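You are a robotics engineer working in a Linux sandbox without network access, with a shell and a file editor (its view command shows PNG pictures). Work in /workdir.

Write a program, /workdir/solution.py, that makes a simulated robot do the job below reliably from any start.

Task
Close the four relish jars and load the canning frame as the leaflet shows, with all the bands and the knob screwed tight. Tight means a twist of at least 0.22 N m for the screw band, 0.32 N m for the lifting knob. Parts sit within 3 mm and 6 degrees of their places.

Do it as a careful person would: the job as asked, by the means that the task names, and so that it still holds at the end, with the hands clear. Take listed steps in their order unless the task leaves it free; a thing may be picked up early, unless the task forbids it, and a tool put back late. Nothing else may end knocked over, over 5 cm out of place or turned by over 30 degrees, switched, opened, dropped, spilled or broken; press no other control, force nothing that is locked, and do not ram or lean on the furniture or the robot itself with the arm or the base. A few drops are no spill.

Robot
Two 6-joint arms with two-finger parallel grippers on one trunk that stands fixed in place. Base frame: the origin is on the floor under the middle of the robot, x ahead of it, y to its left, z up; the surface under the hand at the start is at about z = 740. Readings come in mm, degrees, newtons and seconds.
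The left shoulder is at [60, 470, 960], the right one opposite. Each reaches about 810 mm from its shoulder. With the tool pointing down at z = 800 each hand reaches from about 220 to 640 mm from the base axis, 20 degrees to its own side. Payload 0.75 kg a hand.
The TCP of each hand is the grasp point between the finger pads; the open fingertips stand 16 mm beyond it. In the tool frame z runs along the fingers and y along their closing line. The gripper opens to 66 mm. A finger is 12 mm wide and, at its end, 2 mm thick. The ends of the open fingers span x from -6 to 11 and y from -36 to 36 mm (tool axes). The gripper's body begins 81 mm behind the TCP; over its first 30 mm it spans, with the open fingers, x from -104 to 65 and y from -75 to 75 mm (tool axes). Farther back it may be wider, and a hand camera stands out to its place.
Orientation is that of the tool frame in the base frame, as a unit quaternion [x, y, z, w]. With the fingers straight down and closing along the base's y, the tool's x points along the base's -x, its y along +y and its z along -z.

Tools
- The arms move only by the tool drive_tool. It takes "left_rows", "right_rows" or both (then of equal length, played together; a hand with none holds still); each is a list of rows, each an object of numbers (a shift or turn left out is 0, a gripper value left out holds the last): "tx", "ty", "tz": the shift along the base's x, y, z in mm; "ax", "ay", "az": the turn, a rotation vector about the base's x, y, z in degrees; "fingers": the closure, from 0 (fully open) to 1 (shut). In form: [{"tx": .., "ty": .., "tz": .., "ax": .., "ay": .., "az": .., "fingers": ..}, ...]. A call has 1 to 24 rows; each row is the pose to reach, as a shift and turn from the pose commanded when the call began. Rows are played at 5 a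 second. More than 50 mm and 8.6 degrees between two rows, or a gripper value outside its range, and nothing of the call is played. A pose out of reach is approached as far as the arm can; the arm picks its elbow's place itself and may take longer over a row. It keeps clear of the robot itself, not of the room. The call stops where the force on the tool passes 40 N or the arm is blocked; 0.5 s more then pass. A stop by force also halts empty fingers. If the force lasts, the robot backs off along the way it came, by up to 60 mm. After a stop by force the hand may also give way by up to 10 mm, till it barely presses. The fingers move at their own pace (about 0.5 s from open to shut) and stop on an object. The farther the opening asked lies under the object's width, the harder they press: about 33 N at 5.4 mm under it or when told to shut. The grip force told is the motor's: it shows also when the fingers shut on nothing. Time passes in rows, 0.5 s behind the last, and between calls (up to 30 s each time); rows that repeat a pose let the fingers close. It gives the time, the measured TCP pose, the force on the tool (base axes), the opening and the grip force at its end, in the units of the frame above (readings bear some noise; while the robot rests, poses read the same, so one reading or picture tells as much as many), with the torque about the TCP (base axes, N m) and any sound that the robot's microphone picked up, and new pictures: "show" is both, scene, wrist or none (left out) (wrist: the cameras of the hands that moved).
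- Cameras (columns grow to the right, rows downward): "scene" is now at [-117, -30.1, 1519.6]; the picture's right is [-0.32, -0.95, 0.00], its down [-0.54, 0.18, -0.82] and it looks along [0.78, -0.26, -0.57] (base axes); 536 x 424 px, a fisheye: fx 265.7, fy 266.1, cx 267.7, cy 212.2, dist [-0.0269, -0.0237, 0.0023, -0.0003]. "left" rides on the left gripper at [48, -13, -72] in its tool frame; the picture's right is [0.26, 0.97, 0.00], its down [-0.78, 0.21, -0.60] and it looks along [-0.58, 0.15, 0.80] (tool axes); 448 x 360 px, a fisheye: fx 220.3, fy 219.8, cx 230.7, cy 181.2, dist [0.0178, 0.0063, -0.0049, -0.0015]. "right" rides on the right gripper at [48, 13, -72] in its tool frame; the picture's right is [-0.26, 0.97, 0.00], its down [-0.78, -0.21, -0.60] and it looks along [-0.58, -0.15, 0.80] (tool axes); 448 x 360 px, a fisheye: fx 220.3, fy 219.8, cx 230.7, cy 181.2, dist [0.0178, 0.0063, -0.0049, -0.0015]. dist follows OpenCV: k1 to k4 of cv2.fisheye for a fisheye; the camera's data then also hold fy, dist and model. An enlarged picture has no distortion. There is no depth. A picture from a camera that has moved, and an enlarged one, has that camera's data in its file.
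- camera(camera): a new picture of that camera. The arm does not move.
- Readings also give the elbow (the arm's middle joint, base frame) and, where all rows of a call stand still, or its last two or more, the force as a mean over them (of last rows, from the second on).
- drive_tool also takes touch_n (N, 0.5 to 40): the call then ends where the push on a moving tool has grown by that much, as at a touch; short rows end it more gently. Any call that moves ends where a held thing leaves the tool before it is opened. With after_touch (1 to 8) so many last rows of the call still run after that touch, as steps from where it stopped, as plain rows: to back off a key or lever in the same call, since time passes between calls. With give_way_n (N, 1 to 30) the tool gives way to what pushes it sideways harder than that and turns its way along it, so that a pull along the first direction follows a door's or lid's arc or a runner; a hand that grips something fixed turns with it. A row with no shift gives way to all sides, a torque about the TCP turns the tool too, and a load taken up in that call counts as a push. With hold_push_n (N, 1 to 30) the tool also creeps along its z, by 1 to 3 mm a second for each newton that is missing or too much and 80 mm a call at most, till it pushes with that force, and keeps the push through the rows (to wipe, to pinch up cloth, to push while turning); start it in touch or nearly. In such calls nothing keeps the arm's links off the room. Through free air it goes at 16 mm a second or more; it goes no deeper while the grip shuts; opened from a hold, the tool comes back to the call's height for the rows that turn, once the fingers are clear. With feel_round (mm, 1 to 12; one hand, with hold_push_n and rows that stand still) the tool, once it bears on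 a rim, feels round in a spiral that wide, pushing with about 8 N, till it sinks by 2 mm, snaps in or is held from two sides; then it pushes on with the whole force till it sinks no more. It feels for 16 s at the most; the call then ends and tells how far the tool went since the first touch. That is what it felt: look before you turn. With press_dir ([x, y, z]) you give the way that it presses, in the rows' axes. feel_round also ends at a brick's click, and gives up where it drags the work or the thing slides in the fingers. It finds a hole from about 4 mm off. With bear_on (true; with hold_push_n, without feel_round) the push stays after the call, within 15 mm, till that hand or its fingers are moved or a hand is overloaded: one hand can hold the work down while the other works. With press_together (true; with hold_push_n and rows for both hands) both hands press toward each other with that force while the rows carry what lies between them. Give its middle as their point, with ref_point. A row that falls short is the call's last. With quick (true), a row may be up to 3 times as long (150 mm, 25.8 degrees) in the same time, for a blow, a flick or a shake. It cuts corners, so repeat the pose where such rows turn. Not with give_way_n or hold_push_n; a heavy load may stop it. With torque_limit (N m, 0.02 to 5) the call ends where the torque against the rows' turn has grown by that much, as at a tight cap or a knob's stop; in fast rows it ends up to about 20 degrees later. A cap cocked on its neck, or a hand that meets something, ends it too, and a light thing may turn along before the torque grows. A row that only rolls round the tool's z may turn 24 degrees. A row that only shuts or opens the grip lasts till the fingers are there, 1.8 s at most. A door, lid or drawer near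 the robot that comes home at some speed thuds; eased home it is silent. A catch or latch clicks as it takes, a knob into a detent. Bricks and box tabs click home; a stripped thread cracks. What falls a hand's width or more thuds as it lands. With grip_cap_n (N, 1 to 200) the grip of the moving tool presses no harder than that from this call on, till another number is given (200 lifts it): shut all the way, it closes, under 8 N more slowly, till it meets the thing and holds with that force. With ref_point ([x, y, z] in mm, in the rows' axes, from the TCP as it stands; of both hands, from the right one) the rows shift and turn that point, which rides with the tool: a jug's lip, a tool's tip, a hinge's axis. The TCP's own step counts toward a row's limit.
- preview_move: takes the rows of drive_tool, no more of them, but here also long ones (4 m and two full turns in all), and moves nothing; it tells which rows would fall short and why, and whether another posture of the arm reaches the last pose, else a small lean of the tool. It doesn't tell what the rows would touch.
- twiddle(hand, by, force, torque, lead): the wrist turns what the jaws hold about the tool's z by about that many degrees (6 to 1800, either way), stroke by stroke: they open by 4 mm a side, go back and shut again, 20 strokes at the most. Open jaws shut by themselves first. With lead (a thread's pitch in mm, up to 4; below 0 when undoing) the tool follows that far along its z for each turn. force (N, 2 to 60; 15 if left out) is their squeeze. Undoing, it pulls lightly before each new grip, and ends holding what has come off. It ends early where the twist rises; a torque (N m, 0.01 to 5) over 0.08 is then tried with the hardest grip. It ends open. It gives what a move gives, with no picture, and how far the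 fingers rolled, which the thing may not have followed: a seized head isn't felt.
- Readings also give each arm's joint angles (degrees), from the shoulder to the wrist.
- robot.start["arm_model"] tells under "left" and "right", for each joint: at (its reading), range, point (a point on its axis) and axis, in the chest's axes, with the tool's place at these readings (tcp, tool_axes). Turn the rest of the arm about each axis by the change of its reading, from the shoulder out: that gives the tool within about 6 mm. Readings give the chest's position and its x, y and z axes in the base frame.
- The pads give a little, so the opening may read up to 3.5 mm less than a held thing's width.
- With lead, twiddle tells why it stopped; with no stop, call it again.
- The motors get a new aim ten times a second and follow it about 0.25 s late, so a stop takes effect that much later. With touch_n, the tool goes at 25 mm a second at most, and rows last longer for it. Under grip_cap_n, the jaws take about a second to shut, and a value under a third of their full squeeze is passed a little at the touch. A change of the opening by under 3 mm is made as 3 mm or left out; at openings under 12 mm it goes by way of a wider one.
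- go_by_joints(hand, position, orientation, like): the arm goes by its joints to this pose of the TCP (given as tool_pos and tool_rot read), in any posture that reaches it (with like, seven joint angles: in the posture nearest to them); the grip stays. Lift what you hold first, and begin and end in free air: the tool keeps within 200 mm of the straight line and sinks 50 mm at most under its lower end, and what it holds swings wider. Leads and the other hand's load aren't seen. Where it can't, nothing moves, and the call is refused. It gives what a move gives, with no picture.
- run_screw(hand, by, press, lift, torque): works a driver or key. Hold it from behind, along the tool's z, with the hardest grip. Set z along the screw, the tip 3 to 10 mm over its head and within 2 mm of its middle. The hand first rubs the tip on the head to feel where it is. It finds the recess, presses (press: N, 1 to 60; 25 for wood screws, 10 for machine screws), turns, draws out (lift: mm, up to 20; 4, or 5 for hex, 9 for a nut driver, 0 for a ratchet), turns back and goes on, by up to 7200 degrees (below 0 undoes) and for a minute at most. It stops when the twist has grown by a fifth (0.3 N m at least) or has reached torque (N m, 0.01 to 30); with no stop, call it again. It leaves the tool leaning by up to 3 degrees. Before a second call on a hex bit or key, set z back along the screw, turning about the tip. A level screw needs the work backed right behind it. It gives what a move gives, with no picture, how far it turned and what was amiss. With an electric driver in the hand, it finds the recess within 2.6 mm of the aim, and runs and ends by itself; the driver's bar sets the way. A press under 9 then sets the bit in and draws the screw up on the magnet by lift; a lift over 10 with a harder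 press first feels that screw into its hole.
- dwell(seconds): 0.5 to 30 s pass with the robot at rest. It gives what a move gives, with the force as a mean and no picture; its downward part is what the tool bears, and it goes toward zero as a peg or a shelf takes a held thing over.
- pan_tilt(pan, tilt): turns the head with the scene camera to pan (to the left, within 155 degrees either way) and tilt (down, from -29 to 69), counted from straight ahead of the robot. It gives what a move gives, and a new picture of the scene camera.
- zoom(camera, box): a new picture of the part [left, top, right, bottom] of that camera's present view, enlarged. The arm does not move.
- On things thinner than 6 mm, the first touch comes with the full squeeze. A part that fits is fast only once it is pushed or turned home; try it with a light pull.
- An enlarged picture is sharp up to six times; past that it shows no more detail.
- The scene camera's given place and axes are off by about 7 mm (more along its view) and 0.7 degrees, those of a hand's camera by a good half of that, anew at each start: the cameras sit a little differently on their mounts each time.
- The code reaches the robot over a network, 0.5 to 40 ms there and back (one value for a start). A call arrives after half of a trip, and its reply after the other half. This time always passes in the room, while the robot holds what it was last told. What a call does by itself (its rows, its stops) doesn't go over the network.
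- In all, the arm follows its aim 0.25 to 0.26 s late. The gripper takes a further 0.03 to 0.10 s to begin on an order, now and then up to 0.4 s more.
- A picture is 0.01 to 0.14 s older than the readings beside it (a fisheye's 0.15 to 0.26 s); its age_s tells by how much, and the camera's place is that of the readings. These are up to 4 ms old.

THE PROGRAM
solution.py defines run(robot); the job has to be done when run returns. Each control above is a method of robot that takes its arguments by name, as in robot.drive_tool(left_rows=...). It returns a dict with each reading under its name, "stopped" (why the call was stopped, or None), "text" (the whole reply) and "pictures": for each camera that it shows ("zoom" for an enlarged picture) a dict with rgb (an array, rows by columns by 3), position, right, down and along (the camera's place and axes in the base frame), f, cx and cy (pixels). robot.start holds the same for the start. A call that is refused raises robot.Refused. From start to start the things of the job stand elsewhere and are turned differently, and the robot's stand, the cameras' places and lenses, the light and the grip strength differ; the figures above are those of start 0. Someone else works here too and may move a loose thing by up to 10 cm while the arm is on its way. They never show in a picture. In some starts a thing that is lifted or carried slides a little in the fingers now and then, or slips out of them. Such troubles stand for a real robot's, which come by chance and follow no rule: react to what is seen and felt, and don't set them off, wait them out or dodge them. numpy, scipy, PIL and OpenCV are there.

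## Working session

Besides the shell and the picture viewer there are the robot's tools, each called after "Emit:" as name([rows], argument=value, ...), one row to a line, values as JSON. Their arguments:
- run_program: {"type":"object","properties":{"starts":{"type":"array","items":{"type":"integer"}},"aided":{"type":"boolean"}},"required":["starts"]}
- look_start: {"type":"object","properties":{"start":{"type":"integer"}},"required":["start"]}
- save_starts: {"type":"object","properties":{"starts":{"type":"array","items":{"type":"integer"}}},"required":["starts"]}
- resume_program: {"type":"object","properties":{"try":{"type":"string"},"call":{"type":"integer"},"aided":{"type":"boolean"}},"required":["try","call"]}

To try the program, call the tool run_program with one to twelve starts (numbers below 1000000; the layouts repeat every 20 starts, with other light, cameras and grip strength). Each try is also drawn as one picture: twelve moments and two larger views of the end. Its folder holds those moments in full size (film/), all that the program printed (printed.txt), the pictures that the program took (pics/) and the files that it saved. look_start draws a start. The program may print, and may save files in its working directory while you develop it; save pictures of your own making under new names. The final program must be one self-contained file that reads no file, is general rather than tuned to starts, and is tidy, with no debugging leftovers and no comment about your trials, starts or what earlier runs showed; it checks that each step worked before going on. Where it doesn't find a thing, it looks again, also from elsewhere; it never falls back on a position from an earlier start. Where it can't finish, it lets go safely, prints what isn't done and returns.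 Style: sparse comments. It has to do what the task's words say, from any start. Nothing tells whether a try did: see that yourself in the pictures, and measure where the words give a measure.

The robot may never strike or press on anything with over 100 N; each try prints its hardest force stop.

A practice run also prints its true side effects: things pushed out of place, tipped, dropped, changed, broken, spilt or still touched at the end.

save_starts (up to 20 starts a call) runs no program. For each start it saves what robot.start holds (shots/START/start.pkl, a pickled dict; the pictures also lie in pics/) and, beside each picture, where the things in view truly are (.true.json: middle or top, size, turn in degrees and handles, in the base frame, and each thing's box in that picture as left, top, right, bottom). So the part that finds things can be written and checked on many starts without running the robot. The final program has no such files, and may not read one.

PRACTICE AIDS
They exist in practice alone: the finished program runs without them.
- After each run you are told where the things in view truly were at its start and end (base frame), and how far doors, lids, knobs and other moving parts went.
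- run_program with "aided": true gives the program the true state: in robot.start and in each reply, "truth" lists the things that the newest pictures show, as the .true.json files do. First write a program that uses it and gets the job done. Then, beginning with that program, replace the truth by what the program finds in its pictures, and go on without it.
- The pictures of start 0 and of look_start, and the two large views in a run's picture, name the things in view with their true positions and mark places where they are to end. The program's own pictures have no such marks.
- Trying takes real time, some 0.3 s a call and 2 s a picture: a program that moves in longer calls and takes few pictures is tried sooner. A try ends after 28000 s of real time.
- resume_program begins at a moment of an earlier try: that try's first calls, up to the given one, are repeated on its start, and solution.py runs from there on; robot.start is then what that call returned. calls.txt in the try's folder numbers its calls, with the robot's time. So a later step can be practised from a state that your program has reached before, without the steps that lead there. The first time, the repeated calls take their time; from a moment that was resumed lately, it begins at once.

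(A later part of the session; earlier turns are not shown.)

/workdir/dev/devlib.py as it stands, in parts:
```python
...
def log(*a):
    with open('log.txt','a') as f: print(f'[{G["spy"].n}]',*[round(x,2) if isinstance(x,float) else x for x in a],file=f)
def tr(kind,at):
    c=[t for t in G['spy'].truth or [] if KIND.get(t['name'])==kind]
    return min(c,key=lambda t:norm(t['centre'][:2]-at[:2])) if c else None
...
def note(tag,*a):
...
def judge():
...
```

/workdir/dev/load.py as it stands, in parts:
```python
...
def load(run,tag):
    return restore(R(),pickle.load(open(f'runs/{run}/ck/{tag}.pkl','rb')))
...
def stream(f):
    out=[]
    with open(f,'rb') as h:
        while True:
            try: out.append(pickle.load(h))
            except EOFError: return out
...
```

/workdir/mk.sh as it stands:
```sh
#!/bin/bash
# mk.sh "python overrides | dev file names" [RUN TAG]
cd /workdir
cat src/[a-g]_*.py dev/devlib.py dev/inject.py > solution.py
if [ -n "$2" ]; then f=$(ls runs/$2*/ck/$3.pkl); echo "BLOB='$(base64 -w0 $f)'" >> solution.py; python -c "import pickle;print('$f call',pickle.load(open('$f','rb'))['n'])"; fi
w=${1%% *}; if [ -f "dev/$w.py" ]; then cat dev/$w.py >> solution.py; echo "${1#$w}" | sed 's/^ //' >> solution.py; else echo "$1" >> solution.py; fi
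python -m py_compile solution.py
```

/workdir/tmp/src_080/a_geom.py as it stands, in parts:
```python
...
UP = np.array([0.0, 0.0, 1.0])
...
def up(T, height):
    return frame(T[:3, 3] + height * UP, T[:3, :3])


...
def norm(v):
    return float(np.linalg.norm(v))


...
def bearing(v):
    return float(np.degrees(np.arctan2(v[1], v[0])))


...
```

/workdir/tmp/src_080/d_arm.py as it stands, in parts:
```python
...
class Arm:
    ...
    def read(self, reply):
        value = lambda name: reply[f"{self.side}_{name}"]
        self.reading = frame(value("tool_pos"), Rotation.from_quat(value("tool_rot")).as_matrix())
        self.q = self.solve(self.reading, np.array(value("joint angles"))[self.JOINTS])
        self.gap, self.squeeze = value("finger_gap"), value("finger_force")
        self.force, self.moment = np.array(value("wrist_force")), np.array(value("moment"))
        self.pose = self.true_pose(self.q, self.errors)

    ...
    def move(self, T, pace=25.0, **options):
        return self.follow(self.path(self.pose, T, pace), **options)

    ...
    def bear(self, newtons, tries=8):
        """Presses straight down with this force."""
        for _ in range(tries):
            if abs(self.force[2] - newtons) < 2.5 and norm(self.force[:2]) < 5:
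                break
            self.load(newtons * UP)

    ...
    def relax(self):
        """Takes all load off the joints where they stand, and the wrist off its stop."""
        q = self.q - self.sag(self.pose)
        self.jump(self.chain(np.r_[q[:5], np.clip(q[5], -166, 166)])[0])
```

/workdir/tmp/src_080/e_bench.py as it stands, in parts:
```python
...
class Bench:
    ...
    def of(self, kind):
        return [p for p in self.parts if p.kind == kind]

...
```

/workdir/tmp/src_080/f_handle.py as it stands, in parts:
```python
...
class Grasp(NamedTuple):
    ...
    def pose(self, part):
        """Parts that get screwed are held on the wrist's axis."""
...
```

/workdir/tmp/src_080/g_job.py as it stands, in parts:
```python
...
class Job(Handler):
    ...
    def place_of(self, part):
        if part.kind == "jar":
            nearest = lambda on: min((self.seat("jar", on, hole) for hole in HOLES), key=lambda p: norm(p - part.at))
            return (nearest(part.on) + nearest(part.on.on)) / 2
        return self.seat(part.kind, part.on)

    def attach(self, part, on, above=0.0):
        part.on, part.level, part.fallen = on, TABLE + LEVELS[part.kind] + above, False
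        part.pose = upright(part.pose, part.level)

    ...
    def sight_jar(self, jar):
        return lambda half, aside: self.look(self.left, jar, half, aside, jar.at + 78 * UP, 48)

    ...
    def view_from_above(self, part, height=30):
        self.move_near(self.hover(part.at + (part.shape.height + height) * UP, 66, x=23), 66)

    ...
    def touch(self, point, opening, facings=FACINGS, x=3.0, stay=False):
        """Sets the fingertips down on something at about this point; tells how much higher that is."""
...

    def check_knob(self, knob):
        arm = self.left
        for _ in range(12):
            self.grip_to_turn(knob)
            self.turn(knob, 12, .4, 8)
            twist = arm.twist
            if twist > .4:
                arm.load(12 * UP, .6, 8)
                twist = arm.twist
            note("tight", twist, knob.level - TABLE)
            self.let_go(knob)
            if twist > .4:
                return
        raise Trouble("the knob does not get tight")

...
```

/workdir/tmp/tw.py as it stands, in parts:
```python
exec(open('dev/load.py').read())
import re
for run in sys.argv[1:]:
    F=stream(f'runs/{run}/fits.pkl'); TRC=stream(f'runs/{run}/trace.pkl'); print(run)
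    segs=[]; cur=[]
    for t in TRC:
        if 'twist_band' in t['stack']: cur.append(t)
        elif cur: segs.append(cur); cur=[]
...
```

```bash
cd /workdir && for r in 080_start168 080_start167; do echo $r; grep -n -E "\] (tight|turn band|CHECKPOINT (lid4|band))" runs/$r/log.txt | cut -d: -f2- | cut -c1-120 | head -70; done
```

```text
080_start168
[981] CHECKPOINT lid4 clock 1236.6 real 1397
[1068] turn band [-1.4 -0.1  4.1] [-1.8  0.2  7.5] 0.04
[1069] turn band [-2.2  1.7  3.1] [ 1.4  1.1 10.4] 0.02
[1070] turn band [-1.8  3.   2. ] [ 1.5 -0.6 11.4] 0.06
[1071] turn band [-1.3  1.7  0.9] [-4.  2. 12.] 0.06
[1087] turn band [1.1 0.8 5.2] [-1.5  1.4  5.1] 0.01
[1088] turn band [0.4 1.8 3.7] [ 0.7  0.3 13.2] 0.12
[1089] turn band [-0.   3.5  2.6] [1.3 0.8 8.5] 0.09
[1090] turn band [0.3 3.  1.7] [ 2.8 -1.  13.7] 0.11
[1124] tight 0.18
[1151] tight 0.21
[1183] tight 0.23
[1217] tight 0.26
[1247] tight 0.26
[1266] CHECKPOINT band1 clock 1528.1 real 1851
[1344] turn band [-2.   0.9  3.9] [-2.8  1.8  2.2] 0.03
[1345] turn band [-2.1  1.5  2.3] [ 4.7 -2.6 14. ] 0.03
[1346] turn band [-1.8  2.2  1. ] [ 0.8 -0.1  6.7] 0.04
[1347] turn band [-2.   2.   0.1] [ 1.3 -1.   9.5] 0.06
[1370] turn band [-1.  -0.7  3.9] [ 0.8 -0.4  7.5] 0.01
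[1371] turn band [-1.2 -0.4  2.5] [0.1 0.4 9.9] 0.03
[1372] turn band [-1.4  1.2  1.4] [ 3.2 -0.6 10.9] 0.06
[1373] turn band [-0.2  0.6  0.3] [ 0.9 -0.4  8.5] 0.1
[1404] tight 0.21
[1444] tight 0.3
[1463] CHECKPOINT band2 clock 1758.3 real 2223
[1552] turn band [-0.8  0.8  2.9] [ 1.5 -0.1  5.2] 0.01
[1553] turn band [-2.3  2.2  2.1] [ 2.3 -0.5  9.5] 0.06
[1554] turn band [-2.1  3.7  1. ] [0.1 1.4 9.4] 0.05
[1555] turn band [-2.   3.4  0.3] [ 2.  -0.4  8.4] 0.0
[1576] turn band [1.1 0.  3.9] [ 2.  -0.1  5.1] 0.01
[1577] turn band [1.1 0.8 3.1] [ 0.9 -0.5  7.9] 0.08
[1578] turn band [1.2 0.7 1.9] [-1.   1.5  9.7] 0.13
[1579] turn band [0.7 1.2 0.8] [ 0.6  0.5 11.6] 0.09
[1616] tight 0.25
[1654] tight 0.26
[1682] tight 0.26
[1716] tight 0.26
[1756] tight 0.26
[1790] tight 0.26
[1816] tight 0.26
[1851] tight 0.27
[1886] CHECKPOINT band3 clock 2175.4 real 3123
[1973] turn band [-1.   0.4  4.1] [-1.3  0.2  5.8] 0.07
[1974] turn band [-1.2  0.5  2.8] [ 3.2 -0.7 12.7] 0.03
[1975] turn band [-1.3  1.1  1.8] [-2.2  0.6 11.2] 0.09
[1976] turn band [-1.3  1.1  0.8] [ 2.6 -1.6 13.4] 0.03
[1999] turn band [-0.6 -0.3  4.5] [-1.1  0.7  4.7] 0.04
[2000] turn band [-1.4  1.8  3.3] [-0.2 -0.9  9.7] 0.13
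[2001] turn band [-2.2  1.5  2.2] [ 1.2 -0.6 13.6] 0.12
[2002] turn band [-2.2  1.6  1.6] [-1.9  0.2  8.5] 0.06
[2030] tight 0.14
[2043] turn band [-2.   2.1  2.3] [ 6.3 -2.1 14.8] 0.11
[2044] turn band [-1.4  1.7  1.9] [-0.6  0.4  8.1] 0.06
[2045] turn band [-1.5  2.5  1.5] [ 0.5 -0.4 12.3] 0.08
[2046] turn band [-0.9  2.2  1. ] [-0.1  1.4 10.3] 0.04
[2088] tight 0.29
[2117] tight 0.29
[2149] CHECKPOINT band4 clock 2478.8 real 3633
[2380] tight 0.05 111.39
[2407] tight 0.06 109.89
[2431] tight 0.08 108.71
[2452] tight 0.88 108.5
080_start167
[858] CHECKPOINT lid4 clock 1031.6 real 1196
[934] turn band [ 0.5 -0.4  4.5] [-6.   0.1  9.6] 0.08
[935] turn band [-0.5  0.6  3.7] [ 5.3 -0.3 11.4] 0.08
[936] turn band [-0.2  0.9  2.6] [ 2.8  0.  12.2] 0.09
[937] turn band [ 0.4 -0.   1.5] [ 1.5 -0.1  9.8] 0.07
[955] turn band [ 0.5 -0.7  4.1] [0.5 0.4 9.3] 0.07
[956] turn band [ 0.4 -0.   3. ] [-2.3  0.8  7.8] 0.08
[957] turn band [-0.1  1.1  2.2] [ 3.6 -0.8 15.1] 0.13
[958] turn band [0.1 0.6 1.1] [-2.6  0.7  6.4] 0.06
[992] tight 0.19
[1021] tight 0.29
[1051] tight 0.29
[1068] CHECKPOINT band1 clock 1268.5 real 1562
[1149] turn band [ 0.3 -0.6  4.3] [-1.2 -0.2  9. ] 0.05
[1150] turn band [-0.3 -0.2  3.1] [ 0.9  1.3 10.8] 0.12
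[1151] turn band [-0.9  0.1  2.4] [ 2.1 -0.7  8.1] 0.06
[1152] turn band [-0.5 -0.4  1. ] [-0.6 -0.7 10.5] 0.1
[1169] turn band [ 0.5 -0.7  4.1] [ 1.1 -0.9  7.1] 0.01
[1170] turn band [-0.4  0.3  3. ] [-3.3  0.4  6.7] 0.1
[1171] turn band [-0.7 -0.1  2.6] [ 2.5  0.7 15.7] 0.12
[1172] turn band [-0.8  0.8  1.8] [-1.5 -0.4 10.5] 0.05
[1202] tight 0.26
[1242] tight 0.28
[1277] tight 0.28
[1295] CHECKPOINT band2 clock 1526.7 real 1993
[1375] turn band [-0.1  0.6  5.2] [ 0.8 -0.4  6. ] 0.06
[1376] turn band [-1.   0.2  4.1] [ 0.5 -0.7 11.1] 0.07
[1377] turn band [-1.6 -0.3  3.3] [-0.5 -1.1 12.1] 0.06
[1378] turn band [-2.1  0.2  2.2] [ 0.7 -0.4 12.4] 0.03
[1395] turn band [-0.3 -0.6  4.1] [ 0.3 -1.1  6.8] 0.02
[1396] turn band [-0.7 -0.4  3. ] [ 0.9 -0.2 10.8] 0.09
[1397] turn band [-0.9 -0.5  2.5] [-1.2 -1.2 11.4] 0.12
[1398] turn band [-1.1 -1.1  2. ] [ 2.4  0.  12.2] 0.09
[1438] tight 0.28
[1468] tight 0.28
[1494] tight 0.28
[1532] CHECKPOINT band3 clock 1796.1 real 2472
[1613] turn band [-0.   0.2  4.9] [-1.9  0.7  6.3] 0.08
[1614] turn band [-0.7  0.5  4.1] [-1.9 -0.7 11. ] 0.08
[1615] turn band [-1.   0.6  2.9] [ 7.  -1.8 15.1] 0.05
[1616] turn band [-0.3  0.1  2.1] [-0.5  0.2  6.3] 0.02
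[1633] turn band [-0.9  0.5  4.2] [ 0.9 -0.9  8.5] 0.02
[1634] turn band [-1.7  0.   2.3] [ 2.8 -0.7 14.7] 0.12
[1635] turn band [-1.3 -0.8  1.4] [-0.8 -0.2  8.9] 0.06
[1636] turn band [-1.5 -0.9  0.9] [-0.1  0.9 11.7] 0.07
[1669] tight 0.27
[1702] tight 0.27
[1731] tight 0.27
[1767] tight 0.27
[1784] CHECKPOINT band4 clock 2077.6 real 3068
[1990] tight 0.03 111.3
[2021] tight 0.07 109.9
[2050] tight 0.05 108.5
[2071] tight 0.69 108.5
```

```bash
cd /workdir && grep -E "\] (twist|tight|touch)" runs/080_start168/log.txt | awk -F'[][]' '$2>1570 && $2<1860' | cut -c1-100 | head -170
```

```text
[1592] touch [ 0.8  0.2 -0.5] [-1.5  0.8 15. ]
[1593] twist [ -2.8   0.1 -18.2] [ 4.2 -1.4 26.3] -0.03
[1594] twist [ -2.9   0.1 -18.1] [ 3.1 -1.3 30. ] -0.0
[1595] twist [ -2.8   0.1 -18.1] [ 3.4  4.  31.2] -0.11
[1596] twist [ -2.7   0.3 -18.1] [ 5.3  3.6 32.2] -0.11
[1597] twist [ -2.    1.7 -18.1] [ 4.   2.6 31. ] 0.09
[1598] twist [ -0.7   3.4 -18.1] [ 3.9  2.6 31.5] 0.08
[1599] twist [  0.5   3.9 -18.1] [ 3.   3.3 33.7] 0.09
[1600] twist [  1.2   4.4 -18.1] [ 1.   4.7 30.3] 0.12
[1601] twist [  1.8   5.5 -17.9] [ 1.4  3.8 31.8] 0.17
[1602] twist [  2.2   5.7 -18. ] [ 2.3  5.5 32.7] 0.27
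[1603] twist [  3.2   6.  -18. ] [ 1.4  5.2 29.1] 0.25
[1604] twist [  3.6   6.2 -17.9] [ 2.6  6.1 30. ] 0.22
[1605] twist [  4.6   5.7 -18.2] [ 2.1  4.4 29.7] 0.15
[1606] twist [  5.2   5.6 -17.6] [ 3.1  5.2 33.2] 0.23
[1607] twist [  5.5   5.2 -17.5] [-1.7  7.3 33.4] 0.15
[1608] twist [  5.8   4.5 -17.6] [-1.7  7.3 33.3] 0.19
[1609] twist [  6.1   3.7 -17.5] [-2.   6.5 32.2] 0.22
[1610] twist [  7.    2.8 -17.7] [-0.9  6.5 32.9] 0.17
[1611] twist [  7.2   2.3 -17.7] [-3.3  8.2 27. ] 0.18
[1612] twist [  8.    1.5 -17.3] [ 0.6  8.9 37.4] 0.28
[1616] tight 0.25
[1630] touch [ 1.2  0.3 -0.3] [-0.2  1.2 15.8]
[1631] twist [ -2.6  -0.6 -18.3] [ 4.5 -1.8 24.9] 0.05
[1632] twist [ -2.5  -0.6 -18.3] [ 5.6 -1.9 27.4] -0.0
[1633] twist [ -1.6  -1.2 -17.9] [ 4.7 -2.6 28. ] 0.11
[1634] twist [ -1.6  -1.3 -17.8] [ 7.5 -5.7 34.1] 0.03
[1635] twist [ -1.   -1.5 -17.8] [ 2.9 -4.5 31.9] 0.21
[1636] twist [ -1.1  -2.6 -17.9] [ 3.5 -3.8 33.6] 0.17
[1637] twist [ -0.9  -3.2 -17.8] [ 2.7 -5.4 33.3] 0.29
[1638] twist [ -0.7  -4.5 -17.8] [ 1.2 -4.5 30.5] 0.16
[1639] twist [ -0.5  -4.7 -17.8] [ 4.1 -6.6 30. ] 0.25
[1640] twist [ -0.5  -4.9 -17.8] [ 4.9 -7.4 31.1] 0.24
[1641] twist [ -0.3  -5.2 -17.9] [ 0.7 -3.7 32. ] -0.0
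[1642] twist [ -0.7  -5.9 -18.1] [ 0.8 -7.3 26.9] 0.23
[1643] twist [ -0.8  -6.1 -18. ] [ 2.8 -6.2 29. ] 0.23
[1644] twist [ -0.9  -6.5 -17.9] [ 4.6 -8.4 34.4] 0.26
[1645] twist [ -1.   -6.5 -17.7] [ 0.6 -9.2 33.8] 0.25
[1646] twist [ -0.8  -6.5 -17.8] [ 0.6 -6.9 32.1] 0.25
[1647] twist [ -0.9  -7.2 -17.8] [ 0.  -7.7 31.5] 0.28
[1648] twist [ -1.6  -6.6 -18. ] [ 3.9 -9.1 31. ] 0.2
[1649] twist [ -1.6  -6.1 -18.1] [ 0.9 -6.7 24.7] 0.21
[1650] twist [ -2.3  -5.5 -17.5] [  6.2 -10.3  32.7] 0.23
[1654] tight 0.26
[1663] touch [ 0.6 -0.5 -0.6] [-0.3  0.6 14.2]
[1664] twist [ -2.4   0.2 -18.1] [ 3.5 -3.9 25. ] 0.01
[1665] twist [ -2.3   0.3 -18. ] [ 2.8 -1.2 25.7] -0.01
[1666] twist [ -2.6   0.3 -18.1] [ 7.3  2.1 34.4] -0.1
[1667] twist [ -2.5   0.4 -18.2] [ 2.7  4.4 31.6] -0.09
[1668] twist [ -1.    1.5 -18.1] [ 1.3  4.  29. ] -0.07
[1669] twist [  0.4   2.1 -18.1] [ 0.2  4.8 28.3] 0.02
[1670] twist [  1.3   3.7 -17.9] [ 2.1  3.5 30.6] 0.14
[1671] twist [  1.9   4.8 -17.6] [ 0.1  4.1 34.4] 0.15
[1672] twist [  2.3   5.9 -17.8] [ 0.1  5.1 34.8] 0.15
[1673] twist [  2.5   6.  -18. ] [-1.   4.7 32.8] 0.24
[1674] twist [  2.9   6.1 -18. ] [-0.8  6.1 32.4] 0.21
[1675] twist [  3.5   6.  -18. ] [-1.   5.9 30.1] 0.17
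[1676] twist [  4.1   6.1 -17.9] [ 0.4  7.3 29.9] 0.17
[1677] twist [  4.2   6.5 -17.8] [ 2.   4.6 28.5] 0.14
[1678] twist [  4.    6.6 -17.9] [ 5.3  3.8 34.2] 0.3
[1679] twist [  4.8   7.2 -17.9] [ 1.   6.5 29.8] 0.12
[1682] tight 0.26
[1692] touch [ 0.6  0.1 -0.4] [-0.1  1.4 13.7]
[1693] twist [ -2.1  -0.6 -18.4] [ 5.5 -2.5 21. ] -0.04
[1694] twist [ -2.4  -0.6 -18.1] [ 1.4 -0.4 34. ] -0.02
[1695] twist [ -2.6  -0.5 -18. ] [ 4.6 -4.5 32.9] 0.03
[1696] twist [ -2.   -0.9 -18. ] [ 4.5 -4.8 29.7] 0.08
[1697] twist [ -1.7  -2.  -18.2] [ 3.1 -4.  28.7] 0.15
[1698] twist [ -1.6  -3.2 -18. ] [ 4.6 -5.7 35. ] 0.23
[1699] twist [ -1.4  -4.4 -17.9] [ 2.5 -4.2 33.7] 0.19
[1700] twist [ -1.1  -4.9 -17.9] [ 4.2 -6.  30.4] 0.27
[1701] twist [ -1.1  -4.9 -18. ] [ 3.4 -5.3 27.6] 0.18
[1702] twist [ -0.7  -5.4 -18. ] [ 3.  -6.7 28.5] 0.18
[1703] twist [ -0.6  -5.5 -18. ] [ 5.6 -7.7 31.7] 0.18
[1704] twist [ -0.5  -5.7 -18. ] [ 2.9 -7.4 33.2] 0.24
[1705] twist [ -0.9  -6.2 -17.9] [ 2.1 -7.6 32.1] 0.26
[1706] twist [ -1.   -6.6 -17.8] [-0.6 -6.6 29.3] 0.25
[1707] twist [ -1.6  -7.2 -17.6] [ 3.9 -7.7 30.2] 0.15
[1708] twist [ -1.7  -7.1 -17.6] [ 5.6 -9.2 28.9] 0.18
[1709] twist [ -1.8  -6.7 -17.6] [ 5.1 -9.  29.2] 0.23
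[1710] twist [ -2.1  -6.  -17.5] [ 3.  -7.  27.7] 0.23
[1711] twist [ -2.5  -5.6 -17.3] [ 0.  -7.9 30.3] 0.24
[1712] twist [ -2.8  -5.  -17.4] [  4.8 -10.   35.1] 0.29
[1716] tight 0.26
[1731] touch [ 1.2 -0.4 -0.6] [-1.5 -0.9 14.5]
[1732] twist [ -2.8   0.2 -18.3] [ 2.3 -2.  22.3] 0.01
[1733] twist [ -2.8   0.1 -18. ] [ 5.7 -4.  31.2] -0.0
[1734] twist [ -2.7   0.4 -18. ] [ 2.9  4.3 29.6] -0.14
[1735] twist [ -2.1   0.7 -18. ] [ 3.5  3.5 27.2] -0.12
[1736] twist [ -0.9   1.6 -18.1] [ 2.7  3.7 32.7] 0.04
[1737] twist [ -0.1   2.7 -17.9] [ 1.3  3.3 35.7] 0.13
[1738] twist [  1.7   2.9 -18.2] [ 0.2  6.  30.7] 0.07
[1739] twist [  1.7   4.7 -18. ] [ 3.   2.5 33.7] 0.16
[1740] twist [  2.8   5.4 -17.9] [ 1.   4.4 30.2] 0.1
[1741] twist [  4.1   5.6 -18.1] [-1.1  5.5 28.4] 0.12
[1742] twist [  4.6   5.9 -18. ] [-0.7  5.8 32.2] 0.21
[1743] twist [  4.7   5.7 -18. ] [ 0.3  5.1 35.1] 0.26
[1744] twist [  4.8   5.6 -18.1] [ 1.5  6.8 34.6] 0.23
[1745] twist [  5.6   5.5 -18. ] [-1.7  6.8 27.3] 0.16
[1746] twist [  5.7   5.  -17.8] [-1.4  6.3 31.2] 0.17
[1747] twist [  6.2   4.4 -17.6] [-2.6  7.4 30.9] 0.16
[1748] twist [  6.3   3.9 -17.2] [-0.8  7.1 34.6] 0.2
[1749] twist [  6.7   2.9 -17.2] [-0.1  6.4 35.3] 0.21
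[1750] twist [  6.9   2.1 -17.4] [-3.4  8.5 31.5] 0.2
[1751] twist [  7.2   1.2 -17.2] [ 0.1  6.5 28.9] 0.18
[1756] tight 0.26
[1766] touch [ 0.9  0.4 -0.3] [ 0.1  0.7 14.5]
[1767] twist [ -2.4  -0.6 -18.5] [ 7.5 -2.7 20.4] 0.03
[1768] twist [ -3.   -0.5 -18.1] [ 1.5 -0.6 32.5] 0.04
[1769] twist [ -2.9  -0.7 -18. ] [ 2.7 -4.3 33. ] 0.05
[1770] twist [ -2.8  -0.8 -17.9] [ 2.3 -4.8 31.8] 0.01
[1771] twist [ -1.5  -1.6 -18. ] [ 1.3 -4.3 27.5] 0.21
[1772] twist [ -1.6  -2.3 -18.1] [ 4.2 -4.6 28.1] 0.21
[1773] twist [ -1.7  -3.3 -17.8] [ 3.1 -5.5 30.7] 0.14
[1774] twist [ -1.   -4.4 -17.6] [ 2.6 -4.1 33.6] 0.16
[1775] twist [ -0.6  -5.  -17.6] [ 1.3 -5.1 32. ] 0.28
[1776] twist [ -0.7  -5.  -17.6] [ 4.1 -7.1 33.5] 0.25
[1777] twist [ -0.6  -5.  -17.6] [ 4.2 -9.1 34.1] 0.2
[1778] twist [ -0.3  -4.8 -17.7] [ 1.8 -8.2 32.6] 0.24
[1779] twist [ -0.3  -5.3 -17.9] [ 4.8 -6.4 30. ] 0.26
[1780] twist [ -0.5  -5.9 -18.1] [ 1.  -5.7 25.9] 0.24
[1781] twist [ -0.9  -6.5 -17.8] [ 4.  -8.2 31.8] 0.23
[1782] twist [ -1.5  -6.  -17.7] [ 4.5 -9.3 31.1] 0.24
[1783] twist [ -2.2  -5.4 -17.6] [ 3.4 -7.7 30.7] 0.23
[1784] twist [ -2.7  -4.8 -17.6] [ 3.1 -9.2 29.7] 0.21
[1785] twist [ -2.6  -4.9 -17.6] [ 3.  -8.5 27.4] 0.25
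[1786] twist [ -2.8  -4.3 -17.6] [ 4.4 -7.9 29.3] 0.24
[1790] tight 0.26
[1799] touch [ 0.7  0.7 -0.6] [-0.8  0.1 16.9]
[1800] twist [ -2.3  -0.8 -18.1] [ 3.7 -2.6 25. ] 0.02
[1801] twist [ -2.3  -0.7 -18. ] [ 2.7 -0.7 29.2] 0.04
[1802] twist [ -2.2  -0.5 -18. ] [ 2.4  3.3 30.6] -0.0
[1803] twist [ -2.   -0.  -18.1] [ 1.9  5.6 31. ] -0.07
[1804] twist [ -0.5   0.8 -17.9] [ 3.4  3.1 30.2] 0.06
[1805] twist [  0.8   1.7 -17.9] [ 1.1  4.4 31. ] 0.06
[1806] twist [  1.2   3.6 -18.1] [ 4.9  4.4 33.2] 0.15
[1807] twist [  2.3   4.2 -17.9] [ 2.8  4.2 30.8] 0.12
[1808] twist [  3.4   4.5 -18. ] [ 1.   5.1 32.8] 0.06
[1809] twist [  3.9   4.8 -18. ] [ 0.2  6.4 32.9] 0.21
[1810] twist [  4.1   4.9 -18. ] [ 3.1  4.9 33.5] 0.26
[1811] twist [  3.8   5.5 -18. ] [ 3.4  5.  33.1] 0.27
[1812] twist [  4.3   5.9 -18.1] [ 1.   6.1 32.4] 0.16
[1813] twist [  5.2   6.2 -18.1] [ 0.1  6.5 28.2] 0.23
[1816] tight 0.26
[1827] touch [ 0.6 -0.2 -0.5] [-0.7  0.1 16.7]
[1828] twist [ -2.1  -0.2 -18.2] [ 4.  -1.9 23.2] -0.02
[1829] twist [ -2.2  -0.2 -18.1] [ 2.  -1.6 29.6] 0.0
[1830] twist [ -2.2  -0.4 -18. ] [ 1.3 -4.4 29.2] 0.01
[1831] twist [ -2.   -0.6 -18.1] [ 5.2 -5.7 34.8] -0.01
[1832] twist [ -2.   -1.2 -18.1] [ 4.  -5.1 34.5] 0.3
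[1833] twist [ -1.5  -2.1 -17.9] [ 4.  -4.  32.2] 0.19
[1834] twist [ -1.   -3.2 -17.9] [ 4.4 -4.8 31.2] 0.3
[1835] twist [ -0.9  -3.6 -18.1] [ 6.9 -5.7 30.9] 0.28
[1836] twist [ -1.7  -4.  -17.9] [ 6.1 -6.7 28.4] 0.24
[1837] twist [ -1.9  -4.4 -17.9] [ 5.4 -7.3 28.2] 0.23
[1838] twist [ -2.   -4.8 -17.8] [ 5.1 -7.8 31.1] 0.24
[1839] twist [ -2.1  -5.3 -17.7] [ 2.1 -6.8 30.7] 0.27
[1840] twist [ -1.9  -5.9 -17.8] [ 4.2 -6.6 33.5] 0.26
[1841] twist [ -2.1  -6.3 -17.9] [ 4.5 -8.1 31.7] 0.22
[1842] twist [ -2.5  -6.7 -18. ] [-0.3 -5.8 27.6] 0.24
[1843] twist [ -3.2  -6.7 -17.4] [ 4.1 -8.5 37.1] 0.18
[1844] twist [ -3.3  -5.8 -17.6] [ 3.6 -8.4 30.2] 0.22
[1845] twist [ -3.3  -5.5 -17.6] [ 2.8 -8.  23. ] 0.17
[1846] twist [ -3.5  -5.5 -17.4] [ 4.9 -9.4 30.9] 0.27
[1847] twist [ -4.   -4.4 -17.5] [ 3.3 -6.7 33.3] 0.26
[1851] tight 0.27
```

```bash
cd /workdir && cat src/b_shapes.py | sed -n 1,140p; grep -n "HOLDS = " -A 14 src/*.py
```

```text
# ---------------------------------------------------------------- the parts' shapes

GROUND, METAL, FLANK, GLASS, BLUE, YELLOW, RED, WHITE, GOLD, BLACK, SHADE, WOOD, MIRROR = range(13)
COLOURS = np.array([(1, 1, 1), (1.2, 1.1, 1.08), (.9, .85, .85), (1.12, 1.25, 1.18), (.35, .48, .8), (1.35, 1.1, .3),
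                    (1.35, .45, .35), (1.9, 1.8, 1.7), (1.15, .88, .35), (.33, .3, .3), (.5, .5, .48), (1.2, .85, .55),
                    (.6, .6, .6)])


def circle(r, z, x=0.0, y=0.0, n=72):
    a = (np.arange(n) + .5) * 2 * np.pi / n
    c, s = np.cos(a), np.sin(a)
    return np.c_[x + r * c, y + r * s, np.full(n, z)], np.c_[-s, c, 0 * a]


def segment(a, b, n):
    a, b = np.array(a, float), np.array(b, float)
    return a + np.outer((np.arange(n) + .5) / n, b - a), np.tile(unit(b - a), (n, 1))


def flanks(eye, r, z0, z1, n):
    """The two outlines of an upright cylinder as seen from the eye."""
    spread = np.degrees(np.arccos(min(1.0, r / max(norm(eye[:2]), 1e-6))))
    sides = [r * heading(bearing(eye) + s * spread) for s in (-1, 1)]
    return [segment(p + z0 * UP, p + z1 * UP, n) for p in sides]


def fourfold(curves):
    turns = [rot((0, 0, 90 * k)).T for k in range(4)]
    return [(P @ R, D @ R) for R in turns for P, D in curves]


class Shape:
    """Edges and materials of a part; its origin is the middle of its underside."""
    GRAIN = 0.2

    def __init__(self, radius, height, sections, curves, cylinders=(), solid=None):
        self.radius, self.height, self.cylinders, self.solid = radius, height, cylinders, solid
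        self.curves = curves
        self.grid = np.zeros((int(height / self.GRAIN) + 3, int(radius / self.GRAIN) + 3), np.uint8)
        for material, outline in sections:
            if len(outline) == 4 and np.isscalar(outline[0]):
                r0, r1, z0, z1 = outline
                outline = [(r0, z0), (r1, z0), (r1, z1), (r0, z1)]
            corners = np.round((np.array(outline) / self.GRAIN + (0, 1)) * 16).astype(np.int32)
            cv2.fillPoly(self.grid, [corners], material, shift=4)

    def edges(self, eye):
        curves = self.curves + [c for wall in self.cylinders for c in flanks(eye, *wall)]
        return np.vstack([c[0] for c in curves]), np.vstack([c[1] for c in curves])

    def material(self, P):
        rows = np.clip(P[..., 2] / self.GRAIN + 1.5, 0, self.grid.shape[0] - 1).astype(int)
        cols = np.minimum(np.hypot(P[..., 0], P[..., 1]) / self.GRAIN + .5, self.grid.shape[1] - 1).astype(int)
        found = self.grid[rows, cols]
        if self.solid:
            found = np.maximum(found, self.solid(P[..., 0], np.abs(P[..., 1]), P[..., 2]))
        return found


def square(half, z, n=24):
    return fourfold([segment((half, -half, z), (half, half, z), n)])


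def hub(r, z0, z1):
    return [(FLANK, (4.7, r, z0, z1)), (METAL, [(4.7, z1), (r, z1), (7, z1 - 3)]),
            (SHADE, [(0, z0), (5.4, z0), (5.4, z1 - 1.2), (4.6, z1 - .5), (4.1, z1 - 1.2), (4.1, z0 + 1), (0, z0 + 1)])]


def base_solid(x, y, z):
    out = np.maximum(np.abs(x), y)
    return BLUE * ((out < 85) & (z > 0) & (z < 15.5) & ((z < 4) | (out > 82)))


def plate_solid(x, y, z):
    inset = np.minimum(81 - np.maximum(np.abs(x), y), np.hypot(np.abs(x) - PITCH, y - PITCH) - 28.8)
    return np.where(inset < 30 - z, FLANK, METAL) * ((inset > 0) & (z > 28) & (z < 30) & (np.hypot(x, y) > 4.6))


def cross_solid(x, y, z):
    inset = np.minimum(83.3 - np.maximum(np.abs(x), y), 8 - np.minimum(np.abs(x), y))
    return np.where(inset < 3 - z, FLANK, METAL) * ((inset > 0) & (z > 0) & (z < 3) & (np.hypot(x, y) > 5))


def rails_solid(x, y, z):
    return WOOD * ((np.abs(np.abs(x) - 11) < 3) & (y < 144) & (z > 0) & (z < 8))


def leaflet_solid(x, y, z):
    return WHITE * ((np.abs(x - z / 6 - 2) < 2) & (y < 214) & (z > 0) & (z < 300))


def finger_shape(gap):
    """Both fingers, with the origin between their tips."""
    tip = np.array([(-2, 0, 0), (8.5, 0, 0), (8.5, .1, 0), (-2, .1, 0)])
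    root = np.array([(-13.5, 2.9, -36), (19.1, 2.9, -36), (16.2, 13.9, -36), (-13.5, 13.9, -36)])

    def solid(x, y, z):
        t = -z / 36
        across = (y - gap / 2 - 2.9 * t) / (.1 + 10.9 * np.maximum(t, 0))
        return BLACK * ((t > 0) & (t < 1.6) & (across > 0) & (across < 1) & (x > -2 - 11.5 * t)
                        & (x < 8.5 + (10.6 - 2.9 * across) * t))

    curves = []
    for mirror in ((1, 1, 1), (1, -1, 1)):
        a, b = ((P + (0, gap / 2, 0)) * mirror for P in (tip, root))
        curves += [segment(a[k], b[k], 20) for k in range(4)] + [segment(a[k], a[k + 1], 6) for k in (0, 2)]
    return Shape(80, 1, [], curves, solid=solid)


PITCH = 41.0
SQUARE = ("base", "plate", "cross")
# Parts that may land upside down, and the height about which they then look much the same.
TUMBLING = {"lid": 9.0, "band": 9.5, "knob": 15.7}
SHAPES = {
    "base": Shape(121, 118, [(MIRROR, [(0, 4), (4, 4), (4, 116), (3, 118), (0, 118)]),
                             (METAL, [(0, 115), (3, 118), (0, 118)])],
                  square(85, 0, 40) + square(85, 15.5, 40) + fourfold([segment((85, 85, 0), (85, 85, 15.5), 3)])
                  + [circle(3, 118, n=12)], [(4, 30, 115, 14)], base_solid),
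    "plate": Shape(115, 50, hub(9.9, 30, 50), square(81, 28) + square(81, 30)
                   + [circle(r, 49.7, n=30) for r in (4.7, 9.8)]
                   + fourfold([circle(28.8, z, PITCH, PITCH, 36) for z in (28, 30)]),
                   [(9.9, 30, 50, 6)], plate_solid),
    "jar": Shape(29, 75, [(GLASS, [(0, 0), (28.2, 0), (28.2, 54.3), (23.7, 65), (23.7, 71.4), (19.3, 71.4),
                                   (19.3, 75), (17.05, 75), (17.05, 50), (0, 50)]),
                          (YELLOW, (27.2, 28.2, 4, 52.5)), (SHADE, (17.05, 17.65, 66.2, 74.4)),
                          (YELLOW, (0, 17.75, 40, 66.2))],
                 [circle(*c) for c in ((28.2, 4), (28.2, 52.5), (28.2, 54.3), (23.7, 71.4), (17.05, 74.4),
                                       (16.9, 66.2), (19.3, 74.4))], [(28.2, 6, 52.5, 14), (23.7, 65, 71.4, 3)]),
    "ring": Shape(24, 4, [(RED, (19.7, 23.6, 0, 4))], [circle(r, z) for r in (19.7, 23.6) for z in (.4, 3.6)]
                  + [circle(23.2, z, n=40) for z in (0, 4)]),
    "lid": Shape(24, 12, [(WHITE, [(0, 0), (16, 0), (16, 6.5), (23.4, 6.5), (23.4, 11.5), (22.7, 12), (0, 12)])],
                 [circle(23.4, 6.5), circle(23.4, 11.5)], [(23.4, 6.5, 11.5, 3)]),
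    "band": Shape(28, 19, [(GOLD, [(24, 0), (26.8, 0), (26.8, 18.4), (26.3, 19), (17.85, 19), (17.85, 16.5),
                                   (24, 16.5)]), (SHADE, (0, 23.8, 0, .5))],
                  [circle(*c) for c in ((26.8, .2), (26.8, 18.4), (17.85, 18.6), (17.85, 16.5))],
                  [(26.8, 0, 18.4, 8)]),
    "cross": Shape(90, 18, hub(12, 0, 18),
                   fourfold([segment((14, y, z), (83.3, y, z), 14) for y in (-8, 8) for z in (0, 3)]
                            + [segment((83.3, -8, z), (83.3, 8, z), 4) for z in (0, 3)])
src/f_handle.py:16:HOLDS = {"base": Hold(102, 10, 34, 7), "plate": Hold(39, 11, 40, 19), "jar": Hold(49, 11, 66, 55),
src/f_handle.py-17-         "ring": Hold(2, 14.5, 22, 3), "lid": Hold(10, 13, 58, 45.5), "band": Hold(12, 10, 65, 52),
src/f_handle.py-18-         "cross": Hold(13.5, 10, 42, 23), "knob": Hold(16, 11, 50, 35)}
src/f_handle.py-19-FACINGS = np.arange(-180, 180, 15)
src/f_handle.py-20-LEANS = (0, 10, 15, 20, 25, 30, 35, 40, 45, 50)
src/f_handle.py-21-CRUISE = TABLE + 148
src/f_handle.py-22-PACE = 13.0
src/f_handle.py-23-JAWS = lattice((-2.5, -5, 16), (9, 5, 20), 4)
src/f_handle.py-24-
src/f_handle.py-25-
src/f_handle.py-26-def on_edge(part):
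src/f_handle.py-27-    return part.kind == "ring" and tilt_of(part.pose) > 40
src/f_handle.py-28-
src/f_handle.py-29-
src/f_handle.py-30-class Grasp(NamedTuple):
```

```bash
cd /workdir && export OMP_NUM_THREADS=1 && python tmp/tw.py 080_start168 080_start167 080_start165 080_start160 2>&1 | cut -c1-150; for r in runs/080_start*; do echo $r $(grep JUDGE $r/log.txt | grep -o "band .*" | tail -2 | head -1); done
```

```text
080_start168
  1110 tight 0.18 n11 roll 16 tip moved 9.9 | band  -12 d4 jar   -7 d4 base    0 d0 rel 143.0 N 31
  1140 tight 0.21 n10 roll 96 tip moved 4.8 | band  -18 d5 jar  -18 d5 base    0 d0 rel 143.0 N 24
  1169 tight 0.23 n11 roll 39 tip moved 9.3 | band  -10 d5 jar   -9 d5 base    0 d0 rel 142.0 N 32
  1193 tight 0.26 n20 roll -115 tip moved 4.1 | band  -16 d4 jar  -14 d4 base    0 d0 rel 140.0 N 31
  1230 tight 0.26 n14 roll -88 tip moved 10.4 | band   -8 d4 jar   -8 d4 base    0 d0 rel 140.0 N 32
  1389 tight 0.21 n13 roll -30 tip moved 11.8 | band    ?    jar   -7 d4 base    0 d0 rel None N 31
  1421 tight 0.3 n20 roll -119 tip moved 4.2 | band    ?    jar  -15 d5 base    0 d0 rel None N 31
  1593 tight 0.25 n20 roll -64 tip moved 10.9 | band    ?    jar  -16 d5 base    0 d0 rel None N 32
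  1631 tight 0.26 n20 roll 149 tip moved 4.9 | band    ?    jar  -29 d5 base   -1 d0 rel None N 31
  1664 tight 0.26 n16 roll -29 tip moved 10.0 | band    ?    jar  -23 d5 base    0 d0 rel None N 31
  1693 tight 0.26 n20 roll 162 tip moved 4.5 | band    ?    jar  -23 d5 base    0 d0 rel None N 31
  1732 tight 0.26 n20 roll -70 tip moved 10.1 | band    ?    jar  -21 d6 base    0 d0 rel None N 32
  1767 tight 0.26 n20 roll -122 tip moved 3.7 | band    ?    jar  -24 d5 base    0 d0 rel None N 31
  1800 tight 0.26 n14 roll 26 tip moved 10.3 | band    ?    jar  -14 d4 base    0 d0 rel None N 32
  1828 tight 0.27 n20 roll -95 tip moved 4.7 | band    ?    jar  -17 d4 base    0 d1 rel None N 31
  2016 tight 0.14 n13 roll -113 tip moved 9.1 | band    ?    jar   -4 d2 base    0 d0 rel None N 28
  2065 tight 0.29 n20 roll -133 tip moved 3.4 | band    ?    jar  -21 d5 base    0 d1 rel None N 31
  2102 tight 0.29 n12 roll -69 tip moved 10.8 | band    ?    jar   -7 d4 base    0 d1 rel None N 32
080_start167
  974 tight 0.19 n14 roll -87 tip moved 12.5 | band    ?    jar   -5 d3 base    0 d0 rel None N 31
  1002 tight 0.29 n17 roll -60 tip moved 7.2 | band    ?    jar  -26 d5 base    0 d0 rel None N 32
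  1037 tight 0.29 n12 roll -125 tip moved 9.7 | band    ?    jar  -10 d5 base    0 d0 rel None N 32
  1186 tight 0.26 n15 roll -144 tip moved 8.5 | band    ?    jar   -8 d3 base    0 d0 rel None N 29
  1219 tight 0.28 n20 roll -120 tip moved 5.2 | band    ?    jar  -27 d5 base    0 d0 rel None N 31
  1259 tight 0.28 n16 roll -82 tip moved 9.9 | band    ?    jar  -11 d4 base    0 d0 rel None N 32
  1417 tight 0.28 n19 roll -104 tip moved 10.2 | band  -17 d2 jar  -11 d2 base    0 d0 rel 89.0 N 32
  1450 tight 0.28 n15 roll -80 tip moved 7.8 | band  -25 d6 jar  -24 d6 base    0 d0 rel 88.0 N 31
  1480 tight 0.28 n12 roll -74 tip moved 9.6 | band  -13 d5 jar  -12 d5 base    0 d0 rel 87.0 N 31
  1649 tight 0.27 n18 roll -116 tip moved 11.0 | band    ?    jar   -6 d2 base    0 d0 rel None N 31
  1679 tight 0.27 n20 roll -139 tip moved 5.5 | band    ?    jar  -23 d5 base    0 d0 rel None N 31
  1715 tight 0.27 n13 roll -51 tip moved 9.8 | band    ?    jar  -10 d5 base    0 d0 rel None N 31
  1744 tight 0.27 n20 roll -124 tip moved 4.3 | band    ?    jar  -24 d4 base    0 d0 rel None N 31
080_start165
  876 tight 0.31 n20 roll -147 tip moved 4.9 | band  -51 d1 jar  -45 d1 base    0 d1 rel 76.0 N 32
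  1037 tight 0.28 n20 roll -29 tip moved 6.5 | band    ?    jar  -45 d3 base    0 d0 rel None N 31
  1070 tight 0.28 n20 roll -103 tip moved 3.9 | band    ?    jar  -52 d5 base    0 d1 rel None N 31
  1104 tight 0.29 n20 roll -84 tip moved 7.0 | band    ?    jar  -55 d5 base    0 d1 rel None N 31
  1257 tight 0.3 n20 roll -126 tip moved 5.6 | band    ?    jar  -49 d5 base    0 d1 rel None N 31
  1408 tight 0.35 n18 roll 134 tip moved 4.1 | band    ?    jar  -39 d1 base    0 d0 rel None N 31
080_start160
  1096 tight 0.33 n9 roll 12 tip moved 2.8 | band  -18 d2 jar  -12 d2 base    0 d0 rel 47.0 N 33
  1241 tight 0.34 n12 roll 67 tip moved 3.6 | band    ?    jar  -22 d1 base    0 d0 rel None N 31
  1396 tight 0.33 n9 roll 113 tip moved 2.4 | band    ?    jar   -9 d1 base    0 d0 rel None N 32
  1561 tight 0.33 n9 roll -94 tip moved 3.3 | band    ?    jar   -8 d1 base    0 d0 rel None N 31
runs/080_start160 band 0.0/z821.0/t0/a47
runs/080_start161 band 0.0/z821.0/t0/a-82
runs/080_start162 band 0.0/z821.0/t0/a45
runs/080_start163 band 0.0/z821.0/t0/a172
runs/080_start164 band 0.0/z821.0/t0/a47
runs/080_start165 band 0.0/z821.0/t0/a77
runs/080_start167 band 0.0/z821.0/t0/a88
runs/080_start168 band 0.0/z821.0/t0/a141
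runs/080_start169 band 0.0/z821.0/t0/a-31
runs/080_start172 band 0.0/z821.0/t0/a-16 0.0/z821.0/t0/a-91
runs/080_start177 band 0.0/z821.0/t0/a99
runs/080_start179 band 0.0/z821.0/t0/a-98 0.0/z821.0/t0/a109
```

```bash
cd /workdir && for r in runs/0{64,68,74,75,76,79,80}_start*; do s=${r##*start}; x=$(grep JUDGE $r/log.txt | grep -o "band .*" | tail -2 | head -1 | grep -o "a-\?[0-9]\+" | tr '\n' ' '); t=$(grep "\] tight" $r/log.txt | awk 'NF==3{printf "%s ",$3}'); [ -n "$t" ] && echo "$((s%20)) $s $x | $t"; done | sort -n | cut -c1-130
```

```text
0 120 a-156  | 0.38 0.35 0.34 0.32 
0 140 a52  | 0.33 0.35 0.32 0.33 
0 160 a47  | 0.33 0.34 0.33 0.33 
0 20 a-169  | 0.35 0.33 0.36 0.33 
1 1 a-44  | 0.31 0.25 0.29 0.31 0.31 
1 101 a-114  | 0.33 0.35 0.33 0.35 
1 121 a-90  | 0.32 0.34 0.05 0.33 0.36 
1 141 a-46  | 0.33 0.33 0.35 0.37 
1 161 a-82  | 0.33 0.35 0.37 0.33 
2 142 a39  | 0.3 0.28 0.3 0.18 0.27 0.27 0.3 0.23 0.25 0.25 0.29 
2 162 a45  | 0.33 0.34 0.36 0.34 
2 22 a48  | 0.33 0.35 0.33 0.35 
2 42 a42  | 0.31 0.33 0.33 0.33 
3 103 a163  | 0.32 0.38 0.32 0.34 
3 123 a163  | 0.2 0.33 0.31 0.3 0.27 0.28 0.28 
3 163 a172  | 0.35 0.33 0.33 0.34 
3 43 a-60  | 0.3 0.36 0.35 0.35 
3 63 a-97  | 0.28 0.32 0.3 0.32 0.31 0.25 0.27 0.27 0.29 
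4 124 a-100  | 0.34 0.32 0.34 0.34 
4 164 a47  | 0.32 0.34 0.32 0.28 0.33 
4 4 a106  | 0.32 0.29 0.32 0.35 0.32 
4 44 a96  | 0.33 0.33 0.29 0.33 0.35 
4 64 a100  | 0.32 0.32 0.31 0.29 0.31 
5 165 a77  | 0.31 0.28 0.28 0.29 0.3 0.35 
5 25 a118  | 0.34 0.29 0.33 0.32 0.32 
6 106 a40 a-46  | 0.33 0.33 0.33 0.33 
6 6 a-70  | 0.32 0.31 0.29 0.32 0.33 
7 107 a51  | 0.34 0.36 0.33 0.34 
7 127 a126  | 0.34 0.35 0.35 0.33 
7 167 a88  | 0.19 0.29 0.29 0.26 0.28 0.28 0.28 0.28 0.28 0.27 0.27 0.27 0.27 
7 27 a102  | 0.3 0.32 0.33 0.33 
8 168 a141  | 0.18 0.21 0.23 0.26 0.26 0.21 0.3 0.25 0.26 0.26 0.26 0.26 0.26 0.26 0.27 0.14 0.29 0.29 
8 28 a152  | 0.29 0.29 0.33 0.33 0.32 0.33 
9 129 a63  | 0.28 0.3 0.31 0.24 0.32 0.24 0.3 
9 149 a-21  | 0.33 0.33 0.33 0.37 
9 169 a-31  | 0.33 0.33 0.33 0.33 
9 49 a-44  | 0.29 0.31 0.29 0.32 0.25 0.31 0.26 0.35 
10 130 a88  | 0.3 0.32 0.35 0.36 0.37 
10 30 a26  | 0.34 0.34 0.32 0.33 
11 111  | 0.33 
11 151 a-21 a-179  | 0.38 0.34 0.33 0.35 
11 31 a62  | 0.23 0.32 0.21 0.33 0.29 0.32 0.3 
12 12 a-118  | 0.35 0.33 0.33 0.29 0.3 
12 152 a-115  | 0.33 0.35 0.32 
12 172 a-16 a-91  | 0.35 0.35 0.34 0.28 0.29 0.33 
13 13 a65 a-117  | 0.32 0.34 0.34 0.33 
13 153 a142 a-93  | 0.33 0.31 0.32 0.32 
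13 53 a146  | 0.33 0.34 0.33 0.33 
14 34 a-143 a44  | 0.34 0.34 0.33 0.32 
15 115 a-104  | 0.34 0.34 0.32 0.34 
15 135 a-89  | 0.33 0.32 0.32 0.36 
15 35 a-101  | 0.33 0.32 0.35 0.32 
15 55 a-72  | 0.34 0.34 0.33 0.33 
16 156 a-101 a136  | 0.32 0.37 0.3 0.32 
16 16 a156  | 0.34 0.32 0.36 0.31 
16 56 a131 a-135 a177  | 0.35 0.34 0.32 0.35 
17 137 a86  | 0.37 0.32 0.33 0.38 
17 177 a99  | 0.34 0.33 0.32 0.36 
17 57 a100  | 0.24 0.36 0.32 0.35 0.32 
18 118 a130  | 0.32 0.33 0.32 0.32 
18 138 a118  | 0.33 0.34 0.35 0.32 
18 58 a120  | 0.34 0.33 0.36 0.33 
19 159 a-175  | 0.35 0.3 0.32 0.34 0.33 
19 179 a-98 a109  | 0.3 0.3 0.34 0.33 0.36 
19 39 a112  | 0.32 0.32 0.33 0.28 0.33 
```

```bash
cd /workdir && export OMP_NUM_THREADS=1 && cat > tmp/fr.py <<'EOF'
exec(open('dev/load.py').read())
for run in sys.argv[1:]:
    T=[t for t in stream(f'runs/{run}/trace.pkl') if t['side']=='left']
    tw=lambda t: float(-t['moment']@t['reading'][:3,2])
    lag=lambda t: t['qc'][5]-t['q'][5]
    free=[t for t in T if t['stack'][-3:][0] in('follow','move','travel') or 'follow' in t['stack']]
    a=np.array([(t['sense'][5],tw(t),lag(t)) for t in free if not t['held'] and t['gap']>20 and abs(t['force'][2])<12])
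    kn=np.array([(tw(t),lag(t)) for t in T if 'check_knob' in t['stack'] and 'turn' in t['stack'] and t['stack'][t['stack'].index('turn')+1]=='load'])
    tb=np.array([(tw(t),lag(t)) for t in T if 'twist_band' in t['stack'] and t['stack'][t['stack'].index('twist_band')+1]=='load'])
    k=kn[kn[:,0]<.25]
    p=np.polyfit(tb[:,1],tb[:,0],1); res=tb[:,0]-np.polyval(p,tb[:,1])
    print(run,' '.join(f"s{s:+.0f} {a[a[:,0]==s,1].mean():+.3f}±{a[a[:,0]==s,1].std():.3f} lag {a[a[:,0]==s,2].mean():+.2f}" for s in(1,-1)),f"| knob {k[:,0].mean():.3f}±{k[:,0].std():.3f} lag {k[:,1].mean():.2f} | band fit {p[0]:.3f} {p[1]:.3f} res {res.std():.3f}")
EOF
python tmp/fr.py 080_start168 080_start167 080_start165 080_start160 080_start161 080_start177 079_start142
```

```text
080_start168 s+1 -0.001±0.021 lag +0.20 s-1 +0.001±0.022 lag -0.06 | knob 0.052±0.020 lag -0.51 | band fit -0.185 -0.003 res 0.053
080_start167 s+1 -0.005±0.021 lag +0.26 s-1 +0.005±0.021 lag -0.16 | knob 0.042±0.021 lag -0.65 | band fit -0.187 0.008 res 0.043
080_start165 s+1 -0.002±0.020 lag +0.20 s-1 +0.006±0.023 lag -0.10 | knob 0.037±0.033 lag -0.51 | band fit -0.182 -0.017 res 0.047
080_start160 s+1 -0.006±0.020 lag +0.17 s-1 +0.005±0.024 lag -0.23 | knob 0.052±0.021 lag -0.48 | band fit -0.211 0.009 res 0.040
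080_start161 s+1 +0.004±0.024 lag +0.19 s-1 -0.001±0.019 lag -0.18 | knob 0.043±0.021 lag -0.48 | band fit -0.226 0.001 res 0.051
080_start177 s+1 -0.007±0.021 lag +0.20 s-1 +0.005±0.022 lag -0.23 | knob 0.064±0.029 lag -0.55 | band fit -0.220 -0.037 res 0.049
079_start142 s+1 -0.004±0.028 lag +0.17 s-1 +0.004±0.023 lag -0.21 | knob 0.054±0.021 lag -0.61 | band fit -0.203 -0.009 res 0.045
```

```bash
cd /workdir && cat > dev/tw1.py <<'EOF'
def twist_try(self, band, L, N, step, gain, xc, n):
    arm, twists, Ns = self.left, [0.0] * 3, []
    a0=arm.at
    try:
        for k in range(n):
            x, y = arm.pose[:3, :2].T
            arm.load(N * UP + (k > 1) * (L * y + x * np.clip(arm.force @ x, -xc, xc)), gain, step * (k > 3), .5)
            lever = (band.at - arm.at) / 1e3
            twists.append(arm.twist - max(0, np.cross(lever, arm.force)[2])); Ns.append(arm.force[2])
            note("twist", arm.pose[:3,:3].T@lever * 1e3, arm.pose[:3,:3].T@arm.force, twists[-1], arm.twist, arm.pose[:3,:3].T@arm.moment*10)
            if norm(lever[:2]) > .009:
                break
    except Trouble:
        arm.relax()
    moved=norm((arm.at-a0)[:2])
    arm.bear(1)
    arm.move(up(arm.pose, 20), 8)
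    return f"best {max(np.convolve(twists, np.ones(3) / 3)):.3f} last8 {np.mean(twists[-8:]):.3f} n {len(Ns)} N {np.mean(Ns[4:]):.1f}±{np.std(Ns[4:]):.1f} moved {moved:.1f}"
def go(job):
    arm=job.left; band=[b for b in job.of('band') if b.on][0]; jar=band.on; prev=None
    for cfg in CFG:
        gap,L,N,step,gain,xc,n=cfg
        job.view_from_above(band); job.sight_jar(jar)(4,2)
        t=tr('jar',jar.middle); log('JAR',t and t['yaw'],judge()[-40:])
        job.touch(job.place_of(band) + 19 * UP, gap, [bearing(band.at - arm.shoulder) + 20], 1.5, True)
        job.attach(band,jar)
        log('RESULT',cfg,twist_try(job,band,L,N,step,gain,xc,n))
CFG=[(45,-7,31.5,3.5,.6,5,20),(45,4,31.5,3.5,.6,5,20),(45,-4,31.5,3.5,.6,5,20),(45,2,31.5,3.5,.6,5,20),(45,-2,31.5,3.5,.6,5,20),(45,0,31.5,3.5,.6,5,20),
     (47,4,31.5,3.5,.6,5,20),(47,-4,31.5,3.5,.6,5,20),(45,4,34,3.5,.4,5,20),(45,-4,34,3.5,.4,5,20),(45,4,31.5,3.5,.6,1,20),(45,-4,31.5,3.5,.6,1,20),
     (45,4,31.5,2,.6,5,24),(45,-4,31.5,2,.6,5,24),(45,4,31.5,7,.6,5,14),(45,-4,31.5,7,.6,5,14)]
EOF
./mk.sh "tw1 G['max']=6" 080_start168 band1
```

```text
runs/080_start168/ck/band1.pkl call 1266
```

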